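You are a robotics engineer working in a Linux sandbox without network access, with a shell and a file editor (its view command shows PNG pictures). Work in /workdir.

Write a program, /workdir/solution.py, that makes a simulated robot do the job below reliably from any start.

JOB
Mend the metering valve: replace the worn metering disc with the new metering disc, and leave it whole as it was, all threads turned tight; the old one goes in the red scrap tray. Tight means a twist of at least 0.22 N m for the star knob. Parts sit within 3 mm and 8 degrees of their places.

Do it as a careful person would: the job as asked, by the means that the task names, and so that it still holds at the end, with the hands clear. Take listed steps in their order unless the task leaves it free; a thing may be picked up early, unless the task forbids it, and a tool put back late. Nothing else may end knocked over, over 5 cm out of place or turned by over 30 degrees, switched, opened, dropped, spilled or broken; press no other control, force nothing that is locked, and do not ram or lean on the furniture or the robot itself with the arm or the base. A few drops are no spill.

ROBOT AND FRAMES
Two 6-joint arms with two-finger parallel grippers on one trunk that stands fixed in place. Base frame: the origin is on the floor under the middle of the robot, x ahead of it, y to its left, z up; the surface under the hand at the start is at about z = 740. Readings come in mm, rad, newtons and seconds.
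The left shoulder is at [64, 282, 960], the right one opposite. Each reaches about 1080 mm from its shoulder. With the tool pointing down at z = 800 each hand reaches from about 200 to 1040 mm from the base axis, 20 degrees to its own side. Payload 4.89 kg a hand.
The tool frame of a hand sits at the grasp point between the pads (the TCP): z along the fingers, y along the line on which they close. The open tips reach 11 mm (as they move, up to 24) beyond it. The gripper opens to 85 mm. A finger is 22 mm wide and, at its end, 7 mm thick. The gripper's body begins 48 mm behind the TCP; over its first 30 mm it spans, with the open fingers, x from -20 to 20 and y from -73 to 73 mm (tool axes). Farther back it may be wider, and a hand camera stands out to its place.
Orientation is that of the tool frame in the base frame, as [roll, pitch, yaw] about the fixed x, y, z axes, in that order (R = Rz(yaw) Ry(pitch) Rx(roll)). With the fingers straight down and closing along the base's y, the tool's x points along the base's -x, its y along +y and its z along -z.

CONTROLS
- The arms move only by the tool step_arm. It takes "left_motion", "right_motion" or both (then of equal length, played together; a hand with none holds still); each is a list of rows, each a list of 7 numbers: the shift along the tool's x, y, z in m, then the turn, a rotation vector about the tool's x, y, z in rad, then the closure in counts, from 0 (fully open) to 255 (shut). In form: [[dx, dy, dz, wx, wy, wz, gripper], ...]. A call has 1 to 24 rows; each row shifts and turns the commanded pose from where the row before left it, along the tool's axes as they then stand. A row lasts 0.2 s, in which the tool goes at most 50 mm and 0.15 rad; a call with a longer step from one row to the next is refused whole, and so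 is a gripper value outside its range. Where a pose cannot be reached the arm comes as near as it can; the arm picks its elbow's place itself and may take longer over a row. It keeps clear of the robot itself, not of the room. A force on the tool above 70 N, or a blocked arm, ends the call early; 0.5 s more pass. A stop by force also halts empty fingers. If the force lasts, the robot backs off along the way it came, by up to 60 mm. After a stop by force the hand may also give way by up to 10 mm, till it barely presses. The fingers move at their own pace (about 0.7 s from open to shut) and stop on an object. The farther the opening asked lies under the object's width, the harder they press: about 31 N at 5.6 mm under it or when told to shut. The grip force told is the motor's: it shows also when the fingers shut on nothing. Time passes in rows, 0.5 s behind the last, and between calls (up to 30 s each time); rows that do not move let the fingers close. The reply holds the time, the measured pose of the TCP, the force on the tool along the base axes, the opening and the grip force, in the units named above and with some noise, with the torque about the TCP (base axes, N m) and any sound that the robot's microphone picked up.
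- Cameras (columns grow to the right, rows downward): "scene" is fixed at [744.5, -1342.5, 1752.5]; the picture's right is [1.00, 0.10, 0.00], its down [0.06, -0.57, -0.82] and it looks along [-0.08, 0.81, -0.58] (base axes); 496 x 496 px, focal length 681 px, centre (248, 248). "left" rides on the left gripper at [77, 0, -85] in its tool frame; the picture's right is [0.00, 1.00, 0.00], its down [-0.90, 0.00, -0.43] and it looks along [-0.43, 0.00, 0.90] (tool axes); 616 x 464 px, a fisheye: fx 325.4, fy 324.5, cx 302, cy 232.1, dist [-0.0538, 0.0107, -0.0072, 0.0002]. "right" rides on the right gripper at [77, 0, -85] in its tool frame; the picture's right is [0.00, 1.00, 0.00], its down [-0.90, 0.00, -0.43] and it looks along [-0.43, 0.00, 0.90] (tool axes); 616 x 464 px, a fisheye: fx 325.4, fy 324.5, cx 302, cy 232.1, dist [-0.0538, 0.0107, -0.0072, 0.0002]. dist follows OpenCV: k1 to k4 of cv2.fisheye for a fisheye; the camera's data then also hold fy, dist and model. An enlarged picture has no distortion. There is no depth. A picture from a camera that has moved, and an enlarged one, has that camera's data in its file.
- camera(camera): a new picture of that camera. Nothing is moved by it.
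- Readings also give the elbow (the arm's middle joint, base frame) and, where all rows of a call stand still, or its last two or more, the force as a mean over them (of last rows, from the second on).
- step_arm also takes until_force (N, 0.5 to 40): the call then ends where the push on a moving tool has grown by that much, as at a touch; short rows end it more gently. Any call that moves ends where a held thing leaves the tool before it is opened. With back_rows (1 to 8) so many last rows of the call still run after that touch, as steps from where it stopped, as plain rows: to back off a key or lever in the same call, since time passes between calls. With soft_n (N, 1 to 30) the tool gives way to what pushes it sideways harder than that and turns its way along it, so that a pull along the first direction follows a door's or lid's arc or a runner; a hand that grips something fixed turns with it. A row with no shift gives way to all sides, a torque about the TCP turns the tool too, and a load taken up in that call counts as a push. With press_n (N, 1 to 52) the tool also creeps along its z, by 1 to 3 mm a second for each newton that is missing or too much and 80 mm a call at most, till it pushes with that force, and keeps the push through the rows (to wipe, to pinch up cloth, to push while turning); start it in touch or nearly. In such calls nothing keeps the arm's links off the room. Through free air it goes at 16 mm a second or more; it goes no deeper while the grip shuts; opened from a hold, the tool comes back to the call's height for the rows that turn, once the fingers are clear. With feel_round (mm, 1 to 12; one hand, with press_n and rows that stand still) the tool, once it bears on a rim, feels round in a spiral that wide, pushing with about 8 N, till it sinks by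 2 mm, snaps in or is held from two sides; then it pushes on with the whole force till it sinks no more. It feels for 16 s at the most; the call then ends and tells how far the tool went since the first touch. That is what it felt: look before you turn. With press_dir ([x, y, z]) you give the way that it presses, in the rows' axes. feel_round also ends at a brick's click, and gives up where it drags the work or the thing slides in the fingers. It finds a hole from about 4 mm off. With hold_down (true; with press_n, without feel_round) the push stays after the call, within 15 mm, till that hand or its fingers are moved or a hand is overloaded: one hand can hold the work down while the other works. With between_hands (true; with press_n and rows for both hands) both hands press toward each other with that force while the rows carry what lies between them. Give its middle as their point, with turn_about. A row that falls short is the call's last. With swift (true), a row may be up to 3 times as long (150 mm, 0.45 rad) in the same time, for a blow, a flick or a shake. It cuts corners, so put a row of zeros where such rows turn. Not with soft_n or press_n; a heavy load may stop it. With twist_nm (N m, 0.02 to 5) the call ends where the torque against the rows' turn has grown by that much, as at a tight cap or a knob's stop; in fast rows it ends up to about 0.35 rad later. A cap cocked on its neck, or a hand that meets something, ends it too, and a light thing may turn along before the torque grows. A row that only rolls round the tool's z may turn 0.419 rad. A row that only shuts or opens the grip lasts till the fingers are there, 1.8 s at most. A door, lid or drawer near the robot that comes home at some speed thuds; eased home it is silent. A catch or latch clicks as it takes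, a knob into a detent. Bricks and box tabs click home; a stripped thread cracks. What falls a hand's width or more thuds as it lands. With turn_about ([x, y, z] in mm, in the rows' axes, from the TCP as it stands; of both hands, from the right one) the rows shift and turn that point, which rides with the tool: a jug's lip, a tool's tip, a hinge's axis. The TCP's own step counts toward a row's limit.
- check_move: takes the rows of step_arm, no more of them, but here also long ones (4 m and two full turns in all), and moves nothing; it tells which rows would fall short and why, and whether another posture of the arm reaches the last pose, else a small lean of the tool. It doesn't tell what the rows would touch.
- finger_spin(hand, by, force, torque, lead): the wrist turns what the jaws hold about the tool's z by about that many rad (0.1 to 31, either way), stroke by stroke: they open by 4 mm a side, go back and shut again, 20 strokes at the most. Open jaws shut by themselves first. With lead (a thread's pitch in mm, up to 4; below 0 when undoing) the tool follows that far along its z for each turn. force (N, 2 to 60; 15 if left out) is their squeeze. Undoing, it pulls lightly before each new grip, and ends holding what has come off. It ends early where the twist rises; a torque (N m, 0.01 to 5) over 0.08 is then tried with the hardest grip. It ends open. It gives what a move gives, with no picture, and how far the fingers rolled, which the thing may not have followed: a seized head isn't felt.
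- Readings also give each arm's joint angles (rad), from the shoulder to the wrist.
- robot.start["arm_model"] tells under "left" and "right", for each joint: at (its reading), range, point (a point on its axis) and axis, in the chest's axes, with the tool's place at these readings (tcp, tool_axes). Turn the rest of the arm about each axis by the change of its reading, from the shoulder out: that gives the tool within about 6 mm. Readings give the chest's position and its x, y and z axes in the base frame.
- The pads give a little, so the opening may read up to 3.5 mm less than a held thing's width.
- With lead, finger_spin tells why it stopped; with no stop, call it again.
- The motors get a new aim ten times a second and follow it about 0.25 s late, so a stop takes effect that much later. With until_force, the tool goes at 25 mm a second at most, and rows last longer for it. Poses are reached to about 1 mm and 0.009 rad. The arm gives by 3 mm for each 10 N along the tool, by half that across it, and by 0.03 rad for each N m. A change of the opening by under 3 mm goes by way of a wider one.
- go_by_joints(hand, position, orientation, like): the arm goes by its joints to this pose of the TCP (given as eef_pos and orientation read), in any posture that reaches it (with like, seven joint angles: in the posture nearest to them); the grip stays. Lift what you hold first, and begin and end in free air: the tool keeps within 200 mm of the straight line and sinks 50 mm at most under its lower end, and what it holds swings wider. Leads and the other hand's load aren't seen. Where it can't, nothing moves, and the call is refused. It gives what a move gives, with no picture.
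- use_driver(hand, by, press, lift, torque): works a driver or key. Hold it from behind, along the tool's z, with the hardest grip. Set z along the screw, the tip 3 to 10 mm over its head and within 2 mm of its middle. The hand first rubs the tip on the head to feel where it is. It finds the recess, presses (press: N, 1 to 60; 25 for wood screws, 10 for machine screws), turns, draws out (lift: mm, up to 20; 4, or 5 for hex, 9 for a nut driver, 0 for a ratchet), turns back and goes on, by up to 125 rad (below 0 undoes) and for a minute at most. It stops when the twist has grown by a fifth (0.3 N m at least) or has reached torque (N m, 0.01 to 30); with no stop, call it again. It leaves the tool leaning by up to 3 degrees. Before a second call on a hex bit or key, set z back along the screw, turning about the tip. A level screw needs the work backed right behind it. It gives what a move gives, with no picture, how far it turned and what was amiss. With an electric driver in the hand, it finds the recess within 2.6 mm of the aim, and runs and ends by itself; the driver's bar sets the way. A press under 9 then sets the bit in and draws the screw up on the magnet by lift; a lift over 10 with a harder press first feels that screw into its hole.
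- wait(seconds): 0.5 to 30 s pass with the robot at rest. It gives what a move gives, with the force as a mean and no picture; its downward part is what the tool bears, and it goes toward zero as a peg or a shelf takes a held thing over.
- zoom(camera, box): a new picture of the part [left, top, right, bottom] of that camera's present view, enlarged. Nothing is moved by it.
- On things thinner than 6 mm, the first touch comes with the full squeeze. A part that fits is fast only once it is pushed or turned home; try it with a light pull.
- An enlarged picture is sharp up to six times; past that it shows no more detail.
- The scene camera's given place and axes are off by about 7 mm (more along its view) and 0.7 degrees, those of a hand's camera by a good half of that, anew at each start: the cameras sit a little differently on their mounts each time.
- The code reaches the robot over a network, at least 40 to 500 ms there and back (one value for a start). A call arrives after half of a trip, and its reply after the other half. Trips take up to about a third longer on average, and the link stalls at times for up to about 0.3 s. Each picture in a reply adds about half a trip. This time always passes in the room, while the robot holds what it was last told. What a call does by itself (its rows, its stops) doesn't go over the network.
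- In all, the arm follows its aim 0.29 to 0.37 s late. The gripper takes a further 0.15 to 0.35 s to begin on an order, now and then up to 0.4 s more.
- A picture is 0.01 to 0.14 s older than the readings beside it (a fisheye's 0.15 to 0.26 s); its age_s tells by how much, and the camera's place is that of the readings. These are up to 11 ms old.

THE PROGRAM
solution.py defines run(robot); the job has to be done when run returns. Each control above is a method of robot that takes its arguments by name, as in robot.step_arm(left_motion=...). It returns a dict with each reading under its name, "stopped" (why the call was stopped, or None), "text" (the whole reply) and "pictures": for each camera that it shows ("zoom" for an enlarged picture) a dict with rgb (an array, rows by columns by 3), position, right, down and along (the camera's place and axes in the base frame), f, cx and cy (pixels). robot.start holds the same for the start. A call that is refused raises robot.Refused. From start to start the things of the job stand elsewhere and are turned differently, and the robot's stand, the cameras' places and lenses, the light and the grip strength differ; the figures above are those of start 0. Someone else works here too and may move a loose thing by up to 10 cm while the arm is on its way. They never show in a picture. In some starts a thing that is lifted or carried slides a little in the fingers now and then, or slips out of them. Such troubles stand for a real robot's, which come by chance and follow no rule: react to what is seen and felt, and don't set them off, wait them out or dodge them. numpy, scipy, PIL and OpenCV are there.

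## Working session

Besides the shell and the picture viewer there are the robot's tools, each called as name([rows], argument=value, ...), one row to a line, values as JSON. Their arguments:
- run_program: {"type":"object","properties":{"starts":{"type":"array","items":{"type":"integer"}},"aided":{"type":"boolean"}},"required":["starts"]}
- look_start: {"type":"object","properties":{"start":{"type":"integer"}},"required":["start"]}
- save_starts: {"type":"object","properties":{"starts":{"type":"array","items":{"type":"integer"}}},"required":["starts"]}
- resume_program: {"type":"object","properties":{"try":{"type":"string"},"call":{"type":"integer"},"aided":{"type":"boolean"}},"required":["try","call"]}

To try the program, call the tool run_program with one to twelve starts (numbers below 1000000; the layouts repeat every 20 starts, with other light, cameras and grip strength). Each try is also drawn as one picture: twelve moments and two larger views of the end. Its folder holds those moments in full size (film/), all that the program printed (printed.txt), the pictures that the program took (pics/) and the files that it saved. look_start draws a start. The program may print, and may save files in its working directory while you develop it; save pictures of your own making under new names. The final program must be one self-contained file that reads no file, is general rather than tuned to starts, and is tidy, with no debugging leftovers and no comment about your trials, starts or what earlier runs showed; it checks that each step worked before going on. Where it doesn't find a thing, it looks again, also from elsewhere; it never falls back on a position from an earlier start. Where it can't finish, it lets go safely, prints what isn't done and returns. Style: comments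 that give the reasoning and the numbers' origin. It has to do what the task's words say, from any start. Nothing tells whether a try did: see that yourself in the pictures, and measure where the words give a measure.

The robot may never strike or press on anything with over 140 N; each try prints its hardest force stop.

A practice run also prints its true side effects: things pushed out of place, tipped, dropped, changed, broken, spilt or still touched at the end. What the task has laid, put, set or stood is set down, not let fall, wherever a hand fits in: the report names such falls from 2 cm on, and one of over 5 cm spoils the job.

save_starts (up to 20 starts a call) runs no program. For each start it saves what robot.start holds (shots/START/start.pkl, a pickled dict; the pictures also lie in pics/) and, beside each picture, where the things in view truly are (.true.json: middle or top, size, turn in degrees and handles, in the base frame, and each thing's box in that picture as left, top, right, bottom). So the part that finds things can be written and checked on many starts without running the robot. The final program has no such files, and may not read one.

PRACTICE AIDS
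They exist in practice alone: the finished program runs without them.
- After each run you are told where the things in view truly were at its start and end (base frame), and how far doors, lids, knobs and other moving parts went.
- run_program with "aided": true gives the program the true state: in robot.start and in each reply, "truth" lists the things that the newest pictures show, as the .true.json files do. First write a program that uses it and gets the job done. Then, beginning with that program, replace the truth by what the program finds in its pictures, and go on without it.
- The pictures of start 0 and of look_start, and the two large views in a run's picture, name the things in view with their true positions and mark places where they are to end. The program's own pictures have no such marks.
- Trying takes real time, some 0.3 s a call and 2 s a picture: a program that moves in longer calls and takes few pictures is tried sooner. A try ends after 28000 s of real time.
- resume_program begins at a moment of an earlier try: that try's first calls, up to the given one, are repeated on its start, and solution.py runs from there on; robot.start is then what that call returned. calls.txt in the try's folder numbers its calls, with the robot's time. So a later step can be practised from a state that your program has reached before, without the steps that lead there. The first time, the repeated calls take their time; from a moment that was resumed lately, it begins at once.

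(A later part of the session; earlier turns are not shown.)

```bash
cd /workdir && ls && ls dev && wc -l dev/p*.py solution.py && cat dev/build.py
```

```text
__pycache__
dev
ex.py
lib0.py
meas.py
mont.py
ortho_scene.py
pics
pm.py
runs
shots
solution.py
start0
tmp
build.py
cases.py
dims.py
dims2.py
drops.py
edit.py
harness.py
hooks.py
p1_shapes.py
p2_vision.py
p3_hand.py
p4_job.py
replay.py
t_cal.py
t_cases.py
t_fit.py
t_held.py
t_leaf.py
t_lying.py
t_meas.py
t_start.py
   369 dev/p1_shapes.py
   345 dev/p2_vision.py
   151 dev/p3_hand.py
   607 dev/p4_job.py
  1598 solution.py
  3070 total
import sys
src=''.join(open(f'/workdir/dev/{n}.py').read() for n in ('p1_shapes',))+'\n\n'+''.join(open(f'/workdir/dev/{n}.py').read() for n in ('p2_vision','p3_hand','p4_job'))
for extra in sys.argv[1:]: src+=open(f'/workdir/dev/{extra}.py').read()
compile(src,'solution.py','exec'); open('/workdir/solution.py','w').write(src); print(len(src.splitlines()),'lines')
```

```bash
cd /workdir && cat dev/p1_shapes.py dev/p2_vision.py
```

```text
"""Replace the worn metering disc of a metering valve and close the valve again.

Each thing is known by its shape and found by laying its edges over a hand camera's pictures.
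Each step is one loop: look where the part is, stop if it is where it belongs, else grip it and
take it there. So a part that was moved, slid in the fingers or fell is simply found anew.
Lengths are in mm and angles in rad; a pose is a 4x4 matrix, in the base frame unless said.
"""
import functools
import itertools
from collections import namedtuple

import cv2
import numpy as np
from numpy.linalg import inv, norm
from scipy import ndimage
from scipy.optimize import least_squares
from scipy.spatial import ConvexHull
from scipy.spatial.transform import Rotation

UP = np.array([0.0, 0.0, 1.0])
DEG = np.pi / 180
TURN = 2 * np.pi


class Mishap(Exception):
    """A step went wrong in a way that a new look and a new attempt may mend."""


class Slip(Mishap):
    """The held part has left the fingers."""


class OutOfReach(Mishap):
    """This arm has no clear way to the pose that is needed."""


class Unfinished(Exception):
    """The job cannot go on."""


# ---------------------------------------------------------------------------------------- poses

def pose(position=(0, 0, 0), turn=(0, 0, 0)):
    frame = np.eye(4)
    frame[:3, :3] = Rotation.from_rotvec(turn).as_matrix()
    frame[:3, 3] = position
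    return frame


FLIP = pose(turn=(0, np.pi, 0))  # the tool with its fingers down, closing along y


def standing(position, yaw):
    return pose(position, UP * yaw)


def fingers_down(position, yaw, lean=0.0):
    """A tool pose; a lean above zero tips the fingers away from the hand camera's side."""
    return standing(position, yaw) @ FLIP @ pose(turn=(0, -lean, 0))


def placed(frame, points):
    return np.asarray(points, float) @ frame[:3, :3].T + frame[:3, 3]


def raised(frame, by):
    return pose(UP * by) @ frame


def turn_of(frame):
    return Rotation.from_matrix(frame[:3, :3]).as_rotvec()


def yaw_of(frame):
    return np.arctan2(frame[1, 0], frame[0, 0])


def tilt_of(frame):
    return np.arccos(np.clip(frame[2, 2], -1, 1))


def wrapped(angle, period=TURN):
    return (angle + period / 2) % period - period / 2


def swing_and_yaw(tool):
    """A tool's attitude as a turn about the vertical, followed by a swing out of it."""
    swing = np.cross(tool[:3, 2], UP) / np.sinc(tilt_of(tool @ FLIP) / np.pi)
    return swing, yaw_of(pose(turn=-swing) @ tool @ FLIP)


def span(half, step):
    return step * np.arange(-round(half / step), round(half / step) + 1)


def grid(*axes):
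    return np.stack(np.meshgrid(*axes, indexing='ij'), -1).reshape(-1, len(axes)).astype(float)


# --------------------------------------------------------------------------------------- shapes

def ring(radius, z, centre=(0, 0), count=None):
    """A level circle as rows of point and direction."""
    count = count or int(np.clip(2 * radius, 8, 48))
    angle = np.arange(count) * TURN / count
    cos, sin, zero = np.cos(angle), np.sin(angle), np.zeros(count)
    return np.column_stack([centre[0] + radius * cos, centre[1] + radius * sin, zero + z,
                            -sin, cos, zero])


def line(start, end, spacing):
    """A straight edge as rows of point and direction."""
    way = np.subtract(end, start)
    count = max(2, round(norm(way) / spacing))
    points = start + np.outer((np.arange(count) + 0.5) / count, way)
    return np.hstack([points, np.tile(way / norm(way), (count, 1))])


def outline(corners, spacing):
    corners = np.asarray(corners, float)
    return np.vstack([line(a, b, spacing) for a, b in zip(corners, np.roll(corners, 1, 0))])


def oblong(xs, ys, z):
    return [(xs[0], ys[0], z), (xs[1], ys[0], z), (xs[1], ys[1], z), (xs[0], ys[1], z)]


class Solid:
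    """A convex body: its faces' planes, and points on its skin at about the given spacing."""

    def __init__(self, corners, spacing=5):
        corners = np.asarray(corners, float)
        self.corners = corners
        self.planes = np.unique(ConvexHull(corners).equations.round(6), axis=0)
        low, high = corners.min(0), corners.max(0)
        points = grid(*[np.linspace(a, b, int((b - a) / spacing) + 2) for a, b in zip(low, high)])
        gap = self.gap(points)
        self.skin = np.vstack([corners, points[(gap < 0.01) & (gap > -spacing / 2)]])
        self.middle, self.radius = (low + high) / 2, norm(high - low) / 2

    def gap(self, points):
        """Distance of the points (a little less off an edge); below zero inside."""
        return (points @ self.planes[:, :3].T + self.planes[:, 3]).max(-1)

    def hides(self, points, eye):
        """Whether it stands between eye and points; shrunk by 0.2 so its own edges show."""
        near = points @ self.planes[:, :3].T + self.planes[:, 3] + 0.2
        far = self.planes[:, :3] @ eye + self.planes[:, 3] + 0.2
        crossing = near / np.where(near == far, 1e-9, near - far)
        enters = np.where(near > far, crossing, 0).max(1)
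        leaves = np.where(near <= far, crossing, 1).min(1)
        return np.maximum(enters, 0) < np.minimum(leaves, 1)


def block(xs, ys, zs, spacing=5):
    return Solid(grid(xs, ys, zs), spacing)


def turned(profile, centre=(0, 0)):
    """A round body from the (radius, z) corners of its profile."""
    return Solid(np.vstack([ring(radius, z, centre)[:, :3] for radius, z in profile]))


# Colours as ratios, so that the light's strength drops out. The blue has b/r 1.5 to 3, the brown
# g/b about 1.7, the red r/g 1.6 and more; a camera's cast changes these by about a twentieth.
def blue(r, g, b):
    return b > 1.35 * r


def brown(r, g, b):
    return (g > 1.2 * b) & (r > g)


def red(r, g, b):
    return (r > 1.4 * g) & (g < 1.3 * b)


def colourless(r, g, b):
    return np.maximum(r, b) < 1.3 * np.minimum(r, b) + 8


# Where to grip: the point between the pads, the width there, and the step in which the pads'
# line may be turned about the part's axis. Only a part's first grip fits into the valve.
Grip = namedtuple('Grip', 'centre width step')


class Thing:
    """A shape in its own frame: the origin under its axis, z up.

    rings: edges that stay the same as it spins; marks: the others, which repeat after period;
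    shade: +1 or -1 if it is lighter or darker than the table; seat: its height in the valve;
    wall: points round the foot and round the top of a side on which it can lie.
    """

    def __init__(self, name, solids, rings=(), marks=(), period=TURN, colour=colourless, shade=0,
                 grips=(), seat=None, wall=None):
        self.name, self.solids, self.period, self.wall = name, solids, period, wall
        self.colour, self.shade, self.grips, self.seat = colour, shade, grips, seat
        self.rings = np.vstack([np.empty((0, 6)), *rings])
        self.edges = np.vstack([self.rings, *marks])
        self.skin = np.vstack([solid.skin for solid in solids])
        self.core = solids[0].middle + 0.75 * (solids[0].skin - solids[0].middle)
        self.height = self.skin[:, 2].max()
        self.middle = UP * self.height / 2
        self.radius = norm(self.skin[:, :2], axis=1).max()

    def flanks(self, eye):
        """The two lines along its wall that bound its outline; they count the more, the more it
        is seen from the side, where all other edges run one way and would match any stripes."""
        if self.wall is None:
            return []
        feet, tops = self.wall
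        bearing = np.angle((feet[:, :2] - eye[:2]) @ [1, 1j] / (-eye[:2] @ [1, 1j]))
        spacing = 0.2 * (norm(eye) / norm(eye[:2])) ** 4
        return [line(feet[k], tops[k], spacing) for k in (bearing.argmin(), bearing.argmax())]


# All sizes below were measured on enlarged pictures from several sides, to about 0.3 mm.
# The valve's x axis points from the stud to the guide pin, away from its label.
STUD_TOP = 95
PITCH = 1.25       # of the stud's M8 thread
THREAD_START = 84.5  # height of the knob's foot where it meets the thread: six turns over its seat

VALVE = Thing(
    'valve',
    [block((-60, 65), (-74.5, 74.5), (0, 10), 10), turned([(42, 10), (42, 50)]),
     turned([(5, 50), (4, STUD_TOP)]), turned([(3, 10), (3, 66)], (50, 0)),
     block((-8, 8), (-70, -40), (10, 36))],
    rings=[ring(41.2, 52), ring(32, 52), ring(3, STUD_TOP)],
    marks=[outline(oblong((-59.5, 64.3), (-74, 74), 10), 5),
           outline(oblong((-58.2, -46), (-50, 50), 10), 4), ring(2, 66, (50, 0)),
           *[ring(4.6, 11, screw) for screw in grid((-47.7, 53.3), (-63, 63))]],
    colour=blue)

COVER_PLATE = [(42, 0.5), (42, 6), (41.2, 6.8)]
COVER_BOSS = [(22, 6.8), (22, 24), (21, 25)]
PRONGS = [(-8.8, -3.9), (3.9, 8.8)]
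COVER = Thing(
    'valve cover',
    [turned(COVER_PLATE), turned(COVER_BOSS), turned([(7, 6.8), (7, 20)], (-32, 0)),
     *[block((41, 57), ys, (0, 6.8)) for ys in PRONGS]],
    rings=[*[ring(*corner) for corner in COVER_PLATE + COVER_BOSS], ring(5.3, 25), ring(15.2, 0)],
    marks=[ring(7, 20, (-32, 0), 20),
           *[outline(oblong((42, 57), ys, z), 2.5) for ys in PRONGS for z in (0, 6.8)]],
    colour=blue, seat=52,
    grips=[Grip((0, 0, 16), 44, 15 * DEG), Grip((50, 0, 3.4), 17.6, np.pi)])


def star(z):
    """The knob's six points and the six notches between them."""
    return np.where(np.arange(12)[:, None] % 2, ring(16.1, z, count=12),
                    ring(20.1, z, count=12))[:, :3]


KNOB = Thing(
    'star knob',
    [turned([(17.4, 7), (17.4, 21)]), turned([(9.5, 0), (9.5, 7)]),
     *[Solid(np.vstack([star(z)[[k - 1, k, k + 1]] for z in (7, 21)])) for k in range(0, 12, 2)]],
    rings=[ring(4.4, 21, count=12), ring(4.4, 0, count=12), ring(9.5, 0.3)],
    marks=[outline(star(21), 2), outline(star(7), 2)],
    period=60 * DEG, shade=-1, seat=77, wall=(star(8), star(20)),
    grips=[Grip((0, 0, 14), 39, 30 * DEG)])

# The valve as it stands at first; the knob may point any way, so only its round edges count.
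CLOSED_VALVE = Thing(
    'valve',
    VALVE.solids + [Solid(solid.corners + UP * part.seat)
                    for part in (COVER, KNOB) for solid in part.solids[:3]],
    marks=[VALVE.edges, COVER.edges + [0, 0, COVER.seat, 0, 0, 0],
           KNOB.rings + [0, 0, KNOB.seat, 0, 0, 0]],
    colour=blue)

DISC_FLANGE = [(29.2, 0), (30, 0.8), (30, 13.2), (29.2, 14)]
DISC_HUB = [(14, 14), (14, 31), (13, 32)]


def disc(name, **looks):
    return Thing(
        name, [turned(DISC_FLANGE), turned(DISC_HUB)],
        rings=[*[ring(*corner) for corner in DISC_FLANGE + DISC_HUB], ring(5.3, 32), ring(5.3, 0)],
        marks=[ring(3.5, 14.3, pocket[:2]) for pocket in ring(22.2, 0, count=8)],
        period=45 * DEG, seat=36, wall=[ring(30, z)[:, :3] for z in (1, 13)],
        grips=[Grip((0, 0, 23), 28, 15 * DEG), Grip((0, 0, 7), 60, 15 * DEG)], **looks)


NEW = disc('new metering disc', shade=1)
WORN = disc('worn metering disc', colour=brown)

TRAY_FLOOR = 4
TRAY_INSIDE = np.array([52, 62])  # half of the inner width and length
TRAY = Thing(
    'scrap tray',
    [block((-55, 55), (-65, 65), (0, TRAY_FLOOR), 10),
     *[block((52 * side, 54.5 * side), (-64, 64), (0, 22), 10) for side in (-1, 1)],
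     *[block((-54, 54), (62 * side, 64.5 * side), (0, 22), 10) for side in (-1, 1)]],
    marks=[outline(oblong((-52, 52), (-62, 62), 22), 6),
           outline(oblong((-54.5, 54.5), (-64.5, 64.5), 22), 6)],
    period=np.pi, colour=red)


def on_board(corners):
    """From (height on the board, sideways, 0) to the leaflet's frame: it leans back by 30 deg."""
    return placed(pose((0, 0, 4), (0, -60 * DEG, 0)), corners)


# Only an obstacle: an A3 board on a stand, found by its rim, its grid and its one dark square.
LEAFLET = Thing(
    'leaflet',
    [Solid(np.vstack([on_board(oblong((0, 300), (-210, 210), 0)),
                      oblong((0, 190), (-210, 210), 0)]), 30)],
    marks=[outline(on_board(oblong(heights, sides, 0)), 12) for heights, sides in [
        ((0, 300), (-210, 210)), ((139, 268), (-200, 200)), ((8, 268), (-67, 67)),
        ((14, 117), (-196, -73))]],
    colour=None)


def tip_reach(opening):
    """How far the finger tips stand beyond the TCP: they swing on links of 57 mm."""
    return 24 - 57 + np.sqrt(57 ** 2 - ((opening - 12) / 2) ** 2)


@functools.lru_cache(None)
def gripper(opening):
    """Pads, finger links and body in the tool frame, with a little to spare behind the pads."""
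    tip, half = tip_reach(opening), opening / 2
    solids = [block((-38, 38), (-45, 45), (-240, -62), 20)]
    for side in (-1, 1):
        def level(x, inner, outer, z):
            return oblong((-x, x), (side * inner, side * outer), z)
        solids += [
            Solid(level(11, half, half + 7.5, tip) + level(11, half, half + 17, tip - 38), 4),
            Solid(level(15, half, half + 27, tip - 36) + level(20, 10, half + 33, -78), 10)]
    return Thing('gripper', solids)


# The hand camera and the box opposite it, with 10 mm to spare; they take room but hide nothing.
FITTINGS = np.vstack([block((40, 105), (-28, 28), (-130, -65), 15).skin,
                      block((-65, -38), (-35, 35), (-160, -75), 15).skin])


def without(scene, thing):
    """A scene is a dict from thing to pose. The valve in it also gives the table's height."""
    return {other: frame for other, frame in scene.items() if other is not thing}


def gaps(scene, points, limit=100):
    """Each point's distance from the nearest thing, up to limit; below zero inside."""
    least = np.full(len(points), float(limit))
    for thing, frame in scene.items():
        local = placed(inv(frame), points)
        for solid in thing.solids:
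            near = norm(local - solid.middle, axis=1) < solid.radius + limit
            least[near] = np.minimum(least[near], solid.gap(local[near]))
    return least


def clearance(scene, points, limit=30):
    """The points' least distance from the things and the table, up to limit."""
    return min(gaps(scene, points, limit).min(), points[:, 2].min() - scene[VALVE][2, 3])


def in_sight(scene, points, eye):
    """Which points no thing hides from the eye."""
    seen = np.ones(len(points), bool)
    for thing, frame in scene.items():
        local, local_eye = placed(inv(frame), points), placed(inv(frame), eye)
        for solid in thing.solids:
            seen[seen] = ~solid.hides(local[seen], local_eye)
    return seen
# --------------------------------------------------------------------------------------- seeing

DIRECTIONS = 12  # an edge is only matched with one that runs the same way within about 20 degrees


def camera_pose(picture):
    frame = pose(picture['position'])
    frame[:3, :3] = np.column_stack([picture['right'], picture['down'], picture['along']])
    return frame


def project(picture, camera, points):
    """Pixels of points, for a fisheye picture or an enlarged one."""
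    x, y, z = np.moveaxis(placed(inv(camera), points), -1, 0)
    if picture.get('model') == 'fisheye':
        off_axis = np.hypot(x, y) + 1e-9
        angle = np.minimum(np.arctan2(off_axis, z), 1.4)  # the polynomial folds back beyond
< truncated lines 387-402 >
...lumn = np.indices(strength.shape, np.float32)
    cos, sin = np.cos(angle), np.sin(angle)
    ahead = cv2.remap(strength, column + cos, row + sin, cv2.INTER_LINEAR)
    behind = cv2.remap(strength, column - cos, row - sin, cv2.INTER_LINEAR)
    # Soft shadows stay under 0.2 and real outlines over 0.4; grain may ask for more.
    peak = (strength > ahead) & (strength >= behind)
    peak &= strength > max(0.28, 4 * np.median(strength))
    shift = (behind - ahead)[peak] / (ahead + behind - 2 * strength)[peak] / 2
    points = np.column_stack([column[peak] + shift * cos[peak], row[peak] + shift * sin[peak]])
    return points, angle[peak]


class View:
    """A hand camera's picture, with a table of the nearest edge for each pixel and direction."""

    def __init__(self, picture, hand):
        self.picture, self.hand = picture, hand
        self.rgb = np.asarray(picture['rgb'])
        self.size = np.array(self.rgb.shape[1::-1])
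        self.fingers = {gripper(round(hand.opening)): hand.pose}
        self.edges, angles = find_edges(self.rgb)
        self.nearest = np.full((DIRECTIONS, *self.rgb.shape), -1e3, np.float32)[..., :2]
        for direction, table in enumerate(self.nearest):
            alike = abs(wrapped(angles - direction * np.pi / DIRECTIONS, np.pi)) < 20 * DEG
            if alike.any():
                row, column = self.cells(self.edges[alike])
                table[row, column] = self.edges[alike]
                table[:] = table[tuple(ndimage.distance_transform_edt(
                    table[..., 0] < -999, return_distances=False, return_indices=True))]

    @property
    def camera(self):
        return camera_pose(self.picture) @ self.hand.mount

    def pixels(self, points):
        return project(self.picture, self.camera, points)

    def cells(self, pixels):
        column, row = np.moveaxis(np.clip(pixels.round().astype(int), 0, self.size - 1), -1, 0)
        return row, column

    def inside(self, pixels):
        return ((pixels > 3) & (pixels < self.size - 4)).all(-1)

    def colours(self, points):
        """Red, green and blue where the points appear."""
        return self.rgb[self.cells(self.pixels(points))].T.astype(np.float32)

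    def shows(self, points, scene):
        """Which points lie in the picture with neither the fingers nor the scene in the way."""
        seen = self.inside(self.pixels(points))
        seen[seen] = in_sight({**scene, **self.fingers}, points[seen], self.camera[:3, 3])
        return seen

    def seen_edges(self, edges, frame, scene):
        return edges[self.shows(placed(frame, edges[:, :3]), scene)]

    def match(self, edges, frame, shifts=0.0):
        """For each edge point: the nearest like edge, its distance in mm, and the normal in mm
        per pixel."""
        points = placed(frame, edges[:, :3]) + shifts
        pixels = self.pixels(points)
        along = self.pixels(points + edges[:, 3:] @ frame[:3, :3].T) - pixels
        angle = np.arctan2(along[..., 0], -along[..., 1])
        direction = (angle * DIRECTIONS / np.pi).round().astype(int) % DIRECTIONS
        found = self.nearest[(direction, *self.cells(pixels))]
        scale = norm(points - self.camera[:3, 3], axis=-1) / self.picture['f']
        # The first pixel is free: edge points are a pixel apart.
        miss = np.where(self.inside(pixels), np.maximum(norm(found - pixels, axis=-1) - 1, 0), 1e3)
        return found, miss * scale, np.stack([np.cos(angle), np.sin(angle)], -1) * scale[..., None]


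def sweep(thing, frames, shifts, views, blur, edges=None):
    """Each frame at the shift where its edges fit best, best first.

    shifts: an array, or a function that gives one for a frame; blur: the miss that is forgiven.
    """
    edges = thing.edges if edges is None else edges
    results = []
    for frame in frames:
        tried = shifts(frame) if callable(shifts) else shifts
        score = np.zeros(len(tried))
        for view in views:
            seen = view.seen_edges(edges, frame, {thing: frame})
            seen = seen[::len(seen) // 150 + 1]
            miss = view.match(seen, frame, tried[:, None])[1]
            score += np.exp(-(miss / blur) ** 2).sum(1) / (len(seen) + 5)
        results.append((score.max(), pose(tried[score.argmax()]) @ frame))
    return [frame for _, frame in sorted(results, key=lambda result: -result[0])]


# How far a fit may stray from its start, along and about the thing's own x, y and z.
ON_TABLE = np.array([10, 10, 0.3, 0.003, 0.003, 0.3])
ON_STUD = np.array([0.7, 0.7, 5, 0.02, 0.02, 0.3])
LEVEL = np.array([10, 10, 10, 0.01, 0.01, 0.3])
FREE = np.array([10, 10, 10, 0.2, 0.2, 0.3])

# A right fit scores 0.9 to 1, or 0.6 to 0.9 for large things and from afar.
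Fit = namedtuple('Fit', 'score pose')
SURE, SEEN = 0.9, 0.55


def pass_mark(thing):
    """A wrong fit stays under 0.5; of a small part that may lie any way up, under 0.6."""
    return 0.7 if thing.grips else SEEN


def best(fits):
    return max(fits, key=lambda fit: fit.score)


def refine(thing, start, views, others, slack, widths=(3, 2, 1.5, 1, 0.7, 0.5, 0.5)):
    """Pull the thing's edges onto those of the views, matching ever more narrowly."""
    def frame_at(change):
        return start @ pose(change[:3], change[3:])

    def errors(change):
        return np.concatenate([
            ((view.pixels(placed(frame_at(change), edges[:, :3])) - found) * normals).sum(1)
            for view, edges, found, normals in pairs])

    change = np.zeros(6)
    for width in widths:
        frame, pairs = frame_at(change), []
        for view in views:
            edges = view.seen_edges(thing.edges, frame, {**others, thing: frame})
            found, miss, normals = view.match(edges, frame)
            pairs.append((view, edges[miss < width], found[miss < width], normals[miss < width]))
        slope = np.column_stack([(errors(change + nudge) - errors(change)) / 1e-4
                                 for nudge in 1e-4 * np.eye(6)])
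        for _ in range(4):
            error = errors(change)
            weighted = slope.T / (1 + (2.5 * error / width) ** 2)
            change -= np.linalg.solve(weighted @ slope + np.diag(1 / slack ** 2),
                                      weighted @ error + change / slack ** 2)
    return frame_at(change)


def agreement(thing, frame, views, others):
    """0 to 1: the share of the thing's visible edges that the views show, less if its colour is
    wrong or hardly anything of it can be seen."""
    shares = []
    for view in views:
        flanks = thing.flanks(placed(inv(frame), view.camera[:3, 3]))
        edges = view.seen_edges(np.vstack([thing.edges, *flanks]), frame, {**others, thing: frame})
        share = (view.match(edges, frame)[1] < 0.8).sum() / max(len(edges), len(thing.edges) / 5)
        core = placed(frame, thing.core)
        core = core[view.shows(core, others)]
        if thing.colour and len(core) > 10:
            share *= min(1, 2.5 * thing.colour(*view.colours(core)).mean())
        shares.append(share)
    return np.mean(shares)


def best_fit(thing, frames, views, others, slack, resting=False):
    """The best of these starts after refining. A resting thing neither floats nor sinks in."""
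    fits = []
    for frame in frames:
        frame = refine(thing, frame, views, others, slack)
        score = agreement(thing, frame, views, others)
        if resting:
            score /= 1 + (clearance(others, placed(frame, thing.skin)) / 6) ** 4
        fits.append(Fit(score, frame))
    return best(fits)


def spins(thing, frame, step):
    return [frame @ pose(turn=UP * angle) for angle in np.arange(0, thing.period - 1e-6, step)]


def nudged(frames, half, step):
    return [frame @ pose(turn=UP * angle) for frame in frames for angle in span(half, step)]


def fit_standing(thing, foot, views, others, reach=32, slack=ON_TABLE):
    """The thing standing upright at the height of foot and within reach of it."""
    step = 4 / thing.radius  # moves the outermost edge by 4 mm
    frames = sweep(thing, spins(thing, pose(foot), 2 * step),
                   grid(span(reach, 4), span(reach, 4), [0]), views, 4)
    frames = sweep(thing, nudged(frames[:4], step, step / 2),
                   grid(span(4, 1), span(4, 1), [0]), views, 1.5)
    return best_fit(thing, frames[:3], views, others, slack)


def fit_on_stud(part, views, others):
    """The part anywhere between its seat and the stud's top."""
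    heights = np.arange(-2, STUD_TOP - part.seat, 1.5)
    frames = sweep(part, spins(part, raised(others[VALVE], part.seat), 2 / part.radius),
                   grid([0], [0], heights), views, 1.5)
    return best_fit(part, frames[:4], views, others, ON_STUD)


def fit_lying(part, foot, views, others, reach):
    """The part in any attitude within reach of foot, on the table or on other things."""
    # The height of what it may lie on. Thin things such as the stud cannot carry it.
    cell, levels = 5, np.arange(0, 80, 3)
    axis = span(reach + 70, cell)
    solid = gaps(others, foot + grid(axis, axis, levels), 0) < -1
    ground = (solid.reshape(len(axis), len(axis), -1) * (levels + 2)).max(2)
    ground = ndimage.grey_opening(ground, 3)
    shifts = grid(span(reach, cell), span(reach, cell))

    def lowered(frame):
        skin = placed(frame, part.skin[::5]) - foot
        cells = ((shifts[:, None] + skin[:, :2] - axis[0]) / cell).round().astype(int)
        return np.column_stack([shifts, (ground[cells[..., 0], cells[..., 1]] - skin[:, 2]).max(1)])

    # First the axis, from the round edges (for the knob: a circle between points and notches).
    rings = np.vstack([part.rings, *([ring(18, 7), ring(18, 21)] if part is KNOB else [])])
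    frames = [standing(foot, yaw) @ pose(turn=(0, tilt, 0)) @ pose(-part.middle)
              for tilt in np.linspace(0, np.pi, 13)
              for yaw in np.linspace(0, TURN, 1 + round(23 * np.sin(tilt)), endpoint=False)]
    frames = sweep(part, frames, lowered, views, 3.5, rings)
    near = grid(*[span(3, 1.5)] * 3)
    frames = [sweep(part, spins(part, refine(part, frame, views, others, FREE, (5, 4, 3)),
                                4 / part.radius), near, views, 2)[0] for frame in frames[:12]]
    return best_fit(part, frames, views, others, FREE, resting=True)


def fit_loose(thing, foot, views, others, reach=32):
    """The thing near foot. The likely poses are tried first, as they are much quicker to try."""
    fit = fit_standing(thing, foot, views, others, reach)
    if not thing.grips:
        return fit
    # Set free, the fit of a knob that lies on its back sinks into the table and is found out.
    fits = [best_fit(thing, [fit.pose], views, others, FREE, resting=True)]
    if norm(foot - others[VALVE][:3, 3]) < reach + 20:
        fits.append(fit_on_stud(thing, views, others))
    if best(fits).score < SURE:
        fits.append(fit_lying(thing, foot, views, others, reach))
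    return best(fits)


def fit_valve(rough, view, mounted):
    """The valve as one view of a camera that is not yet calibrated shows it."""
    frames = sweep(VALVE, nudged([rough], 0.04, 0.04),
                   grid(span(20, 2), span(20, 2), span(12, 4)), [view], 2.5)
    frames = sweep(VALVE, nudged(frames[:1], 0.02, 0.01),
                   grid(span(2, 0.7), span(2, 0.7), span(4, 1.3)), [view], 1)
    others = {part: frames[0] @ inv(rough) @ frame for part, frame in mounted.items()}
    return best_fit(VALVE, frames[:2], [view], others, LEVEL)


def fit_leaflet(view, others):
    """The leaflet, which stands somewhere behind the valve and faces the same way."""
    valve = others[VALVE]
    frames = sweep(LEAFLET, nudged([valve @ pose((200, 0, 0))], 36 * DEG, 3 * DEG),
                   grid(span(160, 10), span(260, 10), [0]) @ valve[:3, :3].T, [view], 9)
    frames = sweep(LEAFLET, nudged(frames[:4], 2 * DEG, DEG),
                   grid(span(9, 3), span(9, 3), [0]), [view], 3)
    return best_fit(LEAFLET, frames[:3], [view], others, LEVEL)


def fit_held(part, expected, tool, view, others):
    """The part in the fingers, where it may have slid between the pads and turned about them."""
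    tips = tool @ pose((0, 0, 15))
    frames = [tips @ pose(turn=(0, angle, 0)) @ inv(tips) @ expected for angle in span(0.3, 0.06)]
    slides = grid(span(7.5, 1.5), span(1, 1), np.arange(-4.5, 15, 1.5)) @ tool[:3, :3].T
    frames = nudged(sweep(part, frames, slides, [view], 2)[:3], 0.5, 2 / part.radius)
    frames = sweep(part, frames, grid(*[span(2, 1)] * 3), [view], 1.2)
    return best_fit(part, [expected, *frames[:4]], [view], others, FREE * 0.3)


def colour_mask(thing, r, g, b, window):
    """1 where pixels may belong to the thing. Black and white are told from the grey table by
    their brightness against the median over a window well wider than the thing."""
    mask = thing.colour(r, g, b)
    if thing.shade:
        ground = cv2.medianBlur(g.astype(np.uint8), min(window, 254) | 1) + 1.0
        mask &= g > 1.1 * ground if thing.shade > 0 else g < 0.7 * ground
    return mask.astype(np.float32)


def likely_spots(thing, view, centre, lookalikes):
    """Places on the table around centre where the view has a patch of the thing's colour and
    size, likeliest first. Things that look alike are left out."""
    cell, axis = 4, span(460, 4)
    places = centre + grid(axis, axis, [0])
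    colours = view.colours(places + UP * 15).reshape(3, len(axis), -1)
    mask = colour_mask(thing, *colours, 160 // cell)
    mask *= view.shows(places + UP * 5, lookalikes).reshape(mask.shape)
    # A patch counts by how far it stands out from its surroundings; glare spreads wide.
    inner, outer = (ndimage.gaussian_filter(mask, share * thing.radius / cell)
                    for share in (0.5, 1.5))
    patch = inner - outer
    peaks = (patch == ndimage.maximum_filter(patch, int(2 * thing.radius / cell))) & (patch > 0.15)
    return places[peaks.ravel()][np.argsort(-patch[peaks])][:8]


def calibration(views, fits):
    """The camera's offset on its mount, and the valve's pose, that make single fits agree.

    Each fit says where the valve appears in one view. The offset (some 4 mm and 0.4 degrees)
    turns with the hand and the valve does not, which tells the two apart. Also gives the
    remaining error in pixels.
    """
    points = VALVE.edges[::8, :3]
    seen = [view.pixels(placed(fit, points)) for view, fit in zip(views, fits)]
    first = standing(fits[0][:3, 3], yaw_of(fits[0]))

    def unpack(x):
        return pose(x[:3], x[3:6] / 100), first @ standing(x[6:9], x[9] / 100)

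    def errors(x):
        mount, valve = unpack(x)
        return np.concatenate([
            project(view.picture, camera_pose(view.picture) @ mount, placed(valve, points)) - pixels
            for view, pixels in zip(views, seen)]).ravel()

    result = least_squares(errors, np.zeros(10))
    return (*unpack(result.x), np.sqrt(np.mean(result.fun ** 2)))
```

```bash
cd /workdir && sed -n 14,40p dev/p2_vision.py; cat dev/p3_hand.py
```

```text
    x, y, z = np.moveaxis(placed(inv(camera), points), -1, 0)
    if picture.get('model') == 'fisheye':
        off_axis = np.hypot(x, y) + 1e-9
        angle = np.minimum(np.arctan2(off_axis, z), 1.4)  # the polynomial folds back beyond
        scale = angle * np.polyval([*picture['dist'][::-1], 1], angle ** 2) / off_axis
    else:
        scale = 1 / np.maximum(z, 1)
    return np.stack([picture['cx'] + picture['f'] * scale * x,
                     picture['cy'] + picture.get('fy', picture['f']) * scale * y], -1)


def find_edges(rgb):
    """Edge points to a fraction of a pixel, and the angles of their normals."""
    # The square root evens out contrast between light and shade.
    image = cv2.GaussianBlur(np.sqrt(rgb.astype(np.float32) + 10), (0, 0), 1.0)
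    dx, dy = cv2.Sobel(image, -1, 1, 0, scale=1 / 8), cv2.Sobel(image, -1, 0, 1, scale=1 / 8)
    xx, yy, xy = (dx * dx).sum(2), (dy * dy).sum(2), (dx * dy).sum(2)
    angle = np.arctan2(2 * xy, xx - yy) / 2
    strength = np.sqrt((xx + yy + np.hypot(xx - yy, 2 * xy)) / 2)
    row, column = np.indices(strength.shape, np.float32)
    cos, sin = np.cos(angle), np.sin(angle)
    ahead = cv2.remap(strength, column + cos, row + sin, cv2.INTER_LINEAR)
    behind = cv2.remap(strength, column - cos, row - sin, cv2.INTER_LINEAR)
    # Soft shadows stay under 0.2 and real outlines over 0.4; grain may ask for more.
    peak = (strength > ahead) & (strength >= behind)
    peak &= strength > max(0.28, 4 * np.median(strength))
    shift = (behind - ahead)[peak] / (ahead + behind - 2 * strength)[peak] / 2


# --------------------------------------------------------------------------------------- moving

OPEN = 85  # the fingers' widest opening
MAX_ROWS = 24
STILL = [0] * 6

# A part in the fingers: its pose in the tool frame and the grip by which it was taken.
Hold = namedtuple('Hold', 'part pose grip')


def row_between(start, end):
    step = inv(start) @ end
    return [*step[:3, 3] / 1000, *turn_of(step)]


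class Hand:
    """One arm with its gripper and camera."""

    def __init__(self, robot, side):
        self.robot, self.side = robot, side
        self.outward = 1 if side == 'left' else -1
        self.asked_opening = self.told_opening = OPEN
        self.hold = None
        self.read(robot.start)
        self.lens = robot.start['pictures'][side]
        self.camera = inv(self.pose) @ camera_pose(self.lens)
        self.mount = np.eye(4)  # from the camera's stated pose to its real one

    def read(self, reply):
        def reading(name):
            return np.array(reply[f'{self.side}_{name}'])

        self.pose = pose(reading('eef_pos'),
                         Rotation.from_euler('xyz', reading('orientation')).as_rotvec())
        self.opening = float(reading('grip_width'))
        # Roll and twist count clockwise from above; the two arms' joints mirror each other.
        self.roll = -self.outward * reading('joint angles')[-1]
        self.twist = -reading('wrist_torque') @ self.pose[:3, 2]
        self.force = reading('mean force' if f'{self.side}_mean force' in reply else 'ft_force')

    @property
    def load(self):
        """The held part as a scene."""
        return {self.hold.part: self.pose @ self.hold.pose} if self.hold else {}

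    def holds_straight(self):
        """Whether it has the part by its first grip and about along its axis."""
        part, held, grip = self.hold
        return grip is part.grips[0] and tilt_of(FLIP @ held) < 16 * DEG

    def motion(self, rows):
        closure = round(255 * max(0, 1 - self.asked_opening / OPEN))
        return {f'{self.side}_motion': [[*map(float, row), closure] for row in rows]}

    def play(self, rows, **guard):
        """Run the rows; True if the guard (until_force or twist_nm) ended them. If another
        opening has been asked for, the fingers move first."""
        if self.asked_opening != self.told_opening:
            rows, self.told_opening = [STILL, *rows], self.asked_opening
        for first in range(0, len(rows), MAX_ROWS):
            reply = self.robot.step_arm(**self.motion(rows[first:first + MAX_ROWS]), **guard)
            self.read(reply)
            stopped = reply['stopped']
            if self.hold and (self.opening < self.hold.grip.width / 2
                              or 'left the tool' in (stopped or '')):
                part, self.hold = self.hold.part, None
                raise Slip(f'the {part.name} slipped out of the fingers')
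            if stopped and not guard:
                raise Mishap(f'the arm was stopped: {stopped}')
            if stopped:
                return True
        return False

    def pause(self):
        """Stand still, which also gives the force as a mean."""
        self.play([STILL] * 3)

    def shut(self):
        self.asked_opening = 0
        self.play([STILL])

    def follow(self, path, step=None, **guard):
        """Go straight from pose to pose, by step mm a row; slower with a part in the fingers."""
        step = step or (25 if self.hold else 45)
        rows = []
        for start, end in zip([self.pose, *path], path):
            leg = inv(start) @ end
            shift, turn = leg[:3, 3], turn_of(leg)
            count = int(max(norm(shift) / step, norm(turn) / 0.14)) + 1
            poses = [pose(share * shift, share * turn) for share in np.linspace(0, 1, count + 1)]
            rows += map(row_between, poses, poses[1:])
        # A picture may be a quarter of a second old, so the arm is left to come to rest.
        return self.play(rows if guard else rows + [STILL] * 2, **guard)

    def feel(self, way, force, step=2):
        """Shift by way (base frame) until the push has grown by force; True if it has."""
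        return self.follow([pose(way) @ self.pose], step, until_force=force)

    def turn(self, angle, advance, step=0.4, **guard):
        """Roll the wrist, clockwise from above, and go on along the tool meanwhile."""
        count = int(abs(angle) / step) + 1
        return self.play([[0, 0, advance / count / 1000, 0, 0, angle / count]] * count, **guard)

    def bearing(self, point):
        """The way the arm points to reach there, from its shoulder at (64, +-282)."""
        return np.arctan2(point[1] - 282 * self.outward, point[0] - 64)

    def line_to(self, goal):
        """Poses from here to goal. The wrist rolls less than half a turn either way from the
        arm's bearing, so it must take the way round that passes through that bearing."""
        ends = []
        for tool, roll in ((self.pose, self.roll), (goal, 0)):
            swing, yaw = swing_and_yaw(tool)
            near = self.bearing(tool[:3, 3]) - roll
            ends.append([*tool[:3, 3], *swing, near + wrapped(yaw - near)])
        change = np.subtract(*ends)
        count = min(int(max(norm(change[:3]) / 22, norm(change[3:]) / 0.27)) + 2, MAX_ROWS - 4)
        return [pose(x[:3], x[3:6]) @ pose(turn=UP * x[6]) @ FLIP for x in np.linspace(*ends, count)]

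    def reaches(self, path):
        rows = map(row_between, [self.pose, *path], path)
        return 'fall short' not in self.robot.check_move(**self.motion(rows))['text']

    def clearance(self, scene, tool, opening):
        """How far the hand at that pose, and the two wrist joints above it, are from the scene."""
        points = placed(tool, np.vstack([gripper(round(opening)).skin, FITTINGS]))
        # From the arm's model: the second joint lies back and outward from the first, and both
        # are about 130 mm thick.
        wrist = placed(tool, (0, 0, -242))
        left = standing(wrist, self.bearing(wrist))[:3, 1]
        back = np.cross(left, tool[:3, 2])
        joints = np.array([wrist, wrist + 100 * back / norm(back) + 127 * self.outward * left])
        return min(clearance(scene, points), clearance(scene, joints, 100) - 65)

    def aimed_at(self, target, distance, yaw, lean):
        """The tool pose that has the target in the middle of the picture."""
        tool = fingers_down((0, 0, 0), yaw, lean)
        return pose(target - placed(tool @ self.camera, (0, 0, distance))) @ tool

    def look(self, target=None, radius=None):
        """A view of all, or an enlarged one of that radius round the target."""
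        if target is None:
            return View(self.robot.camera(camera=self.side)['pictures'][self.side], self)
        camera = self.pose @ self.camera @ self.mount
        half = min(self.lens['f'] * radius / norm(target - camera[:3, 3]), 220)
        size = np.array(np.shape(self.lens['rgb'])[1::-1])
        middle = np.clip(project(self.lens, camera, target), half, size - half)
        box = [int(edge) for edge in (*(middle - half), *(middle + half))]
        return View(self.robot.zoom(camera=self.side, box=box)['pictures']['zoom'], self)
```

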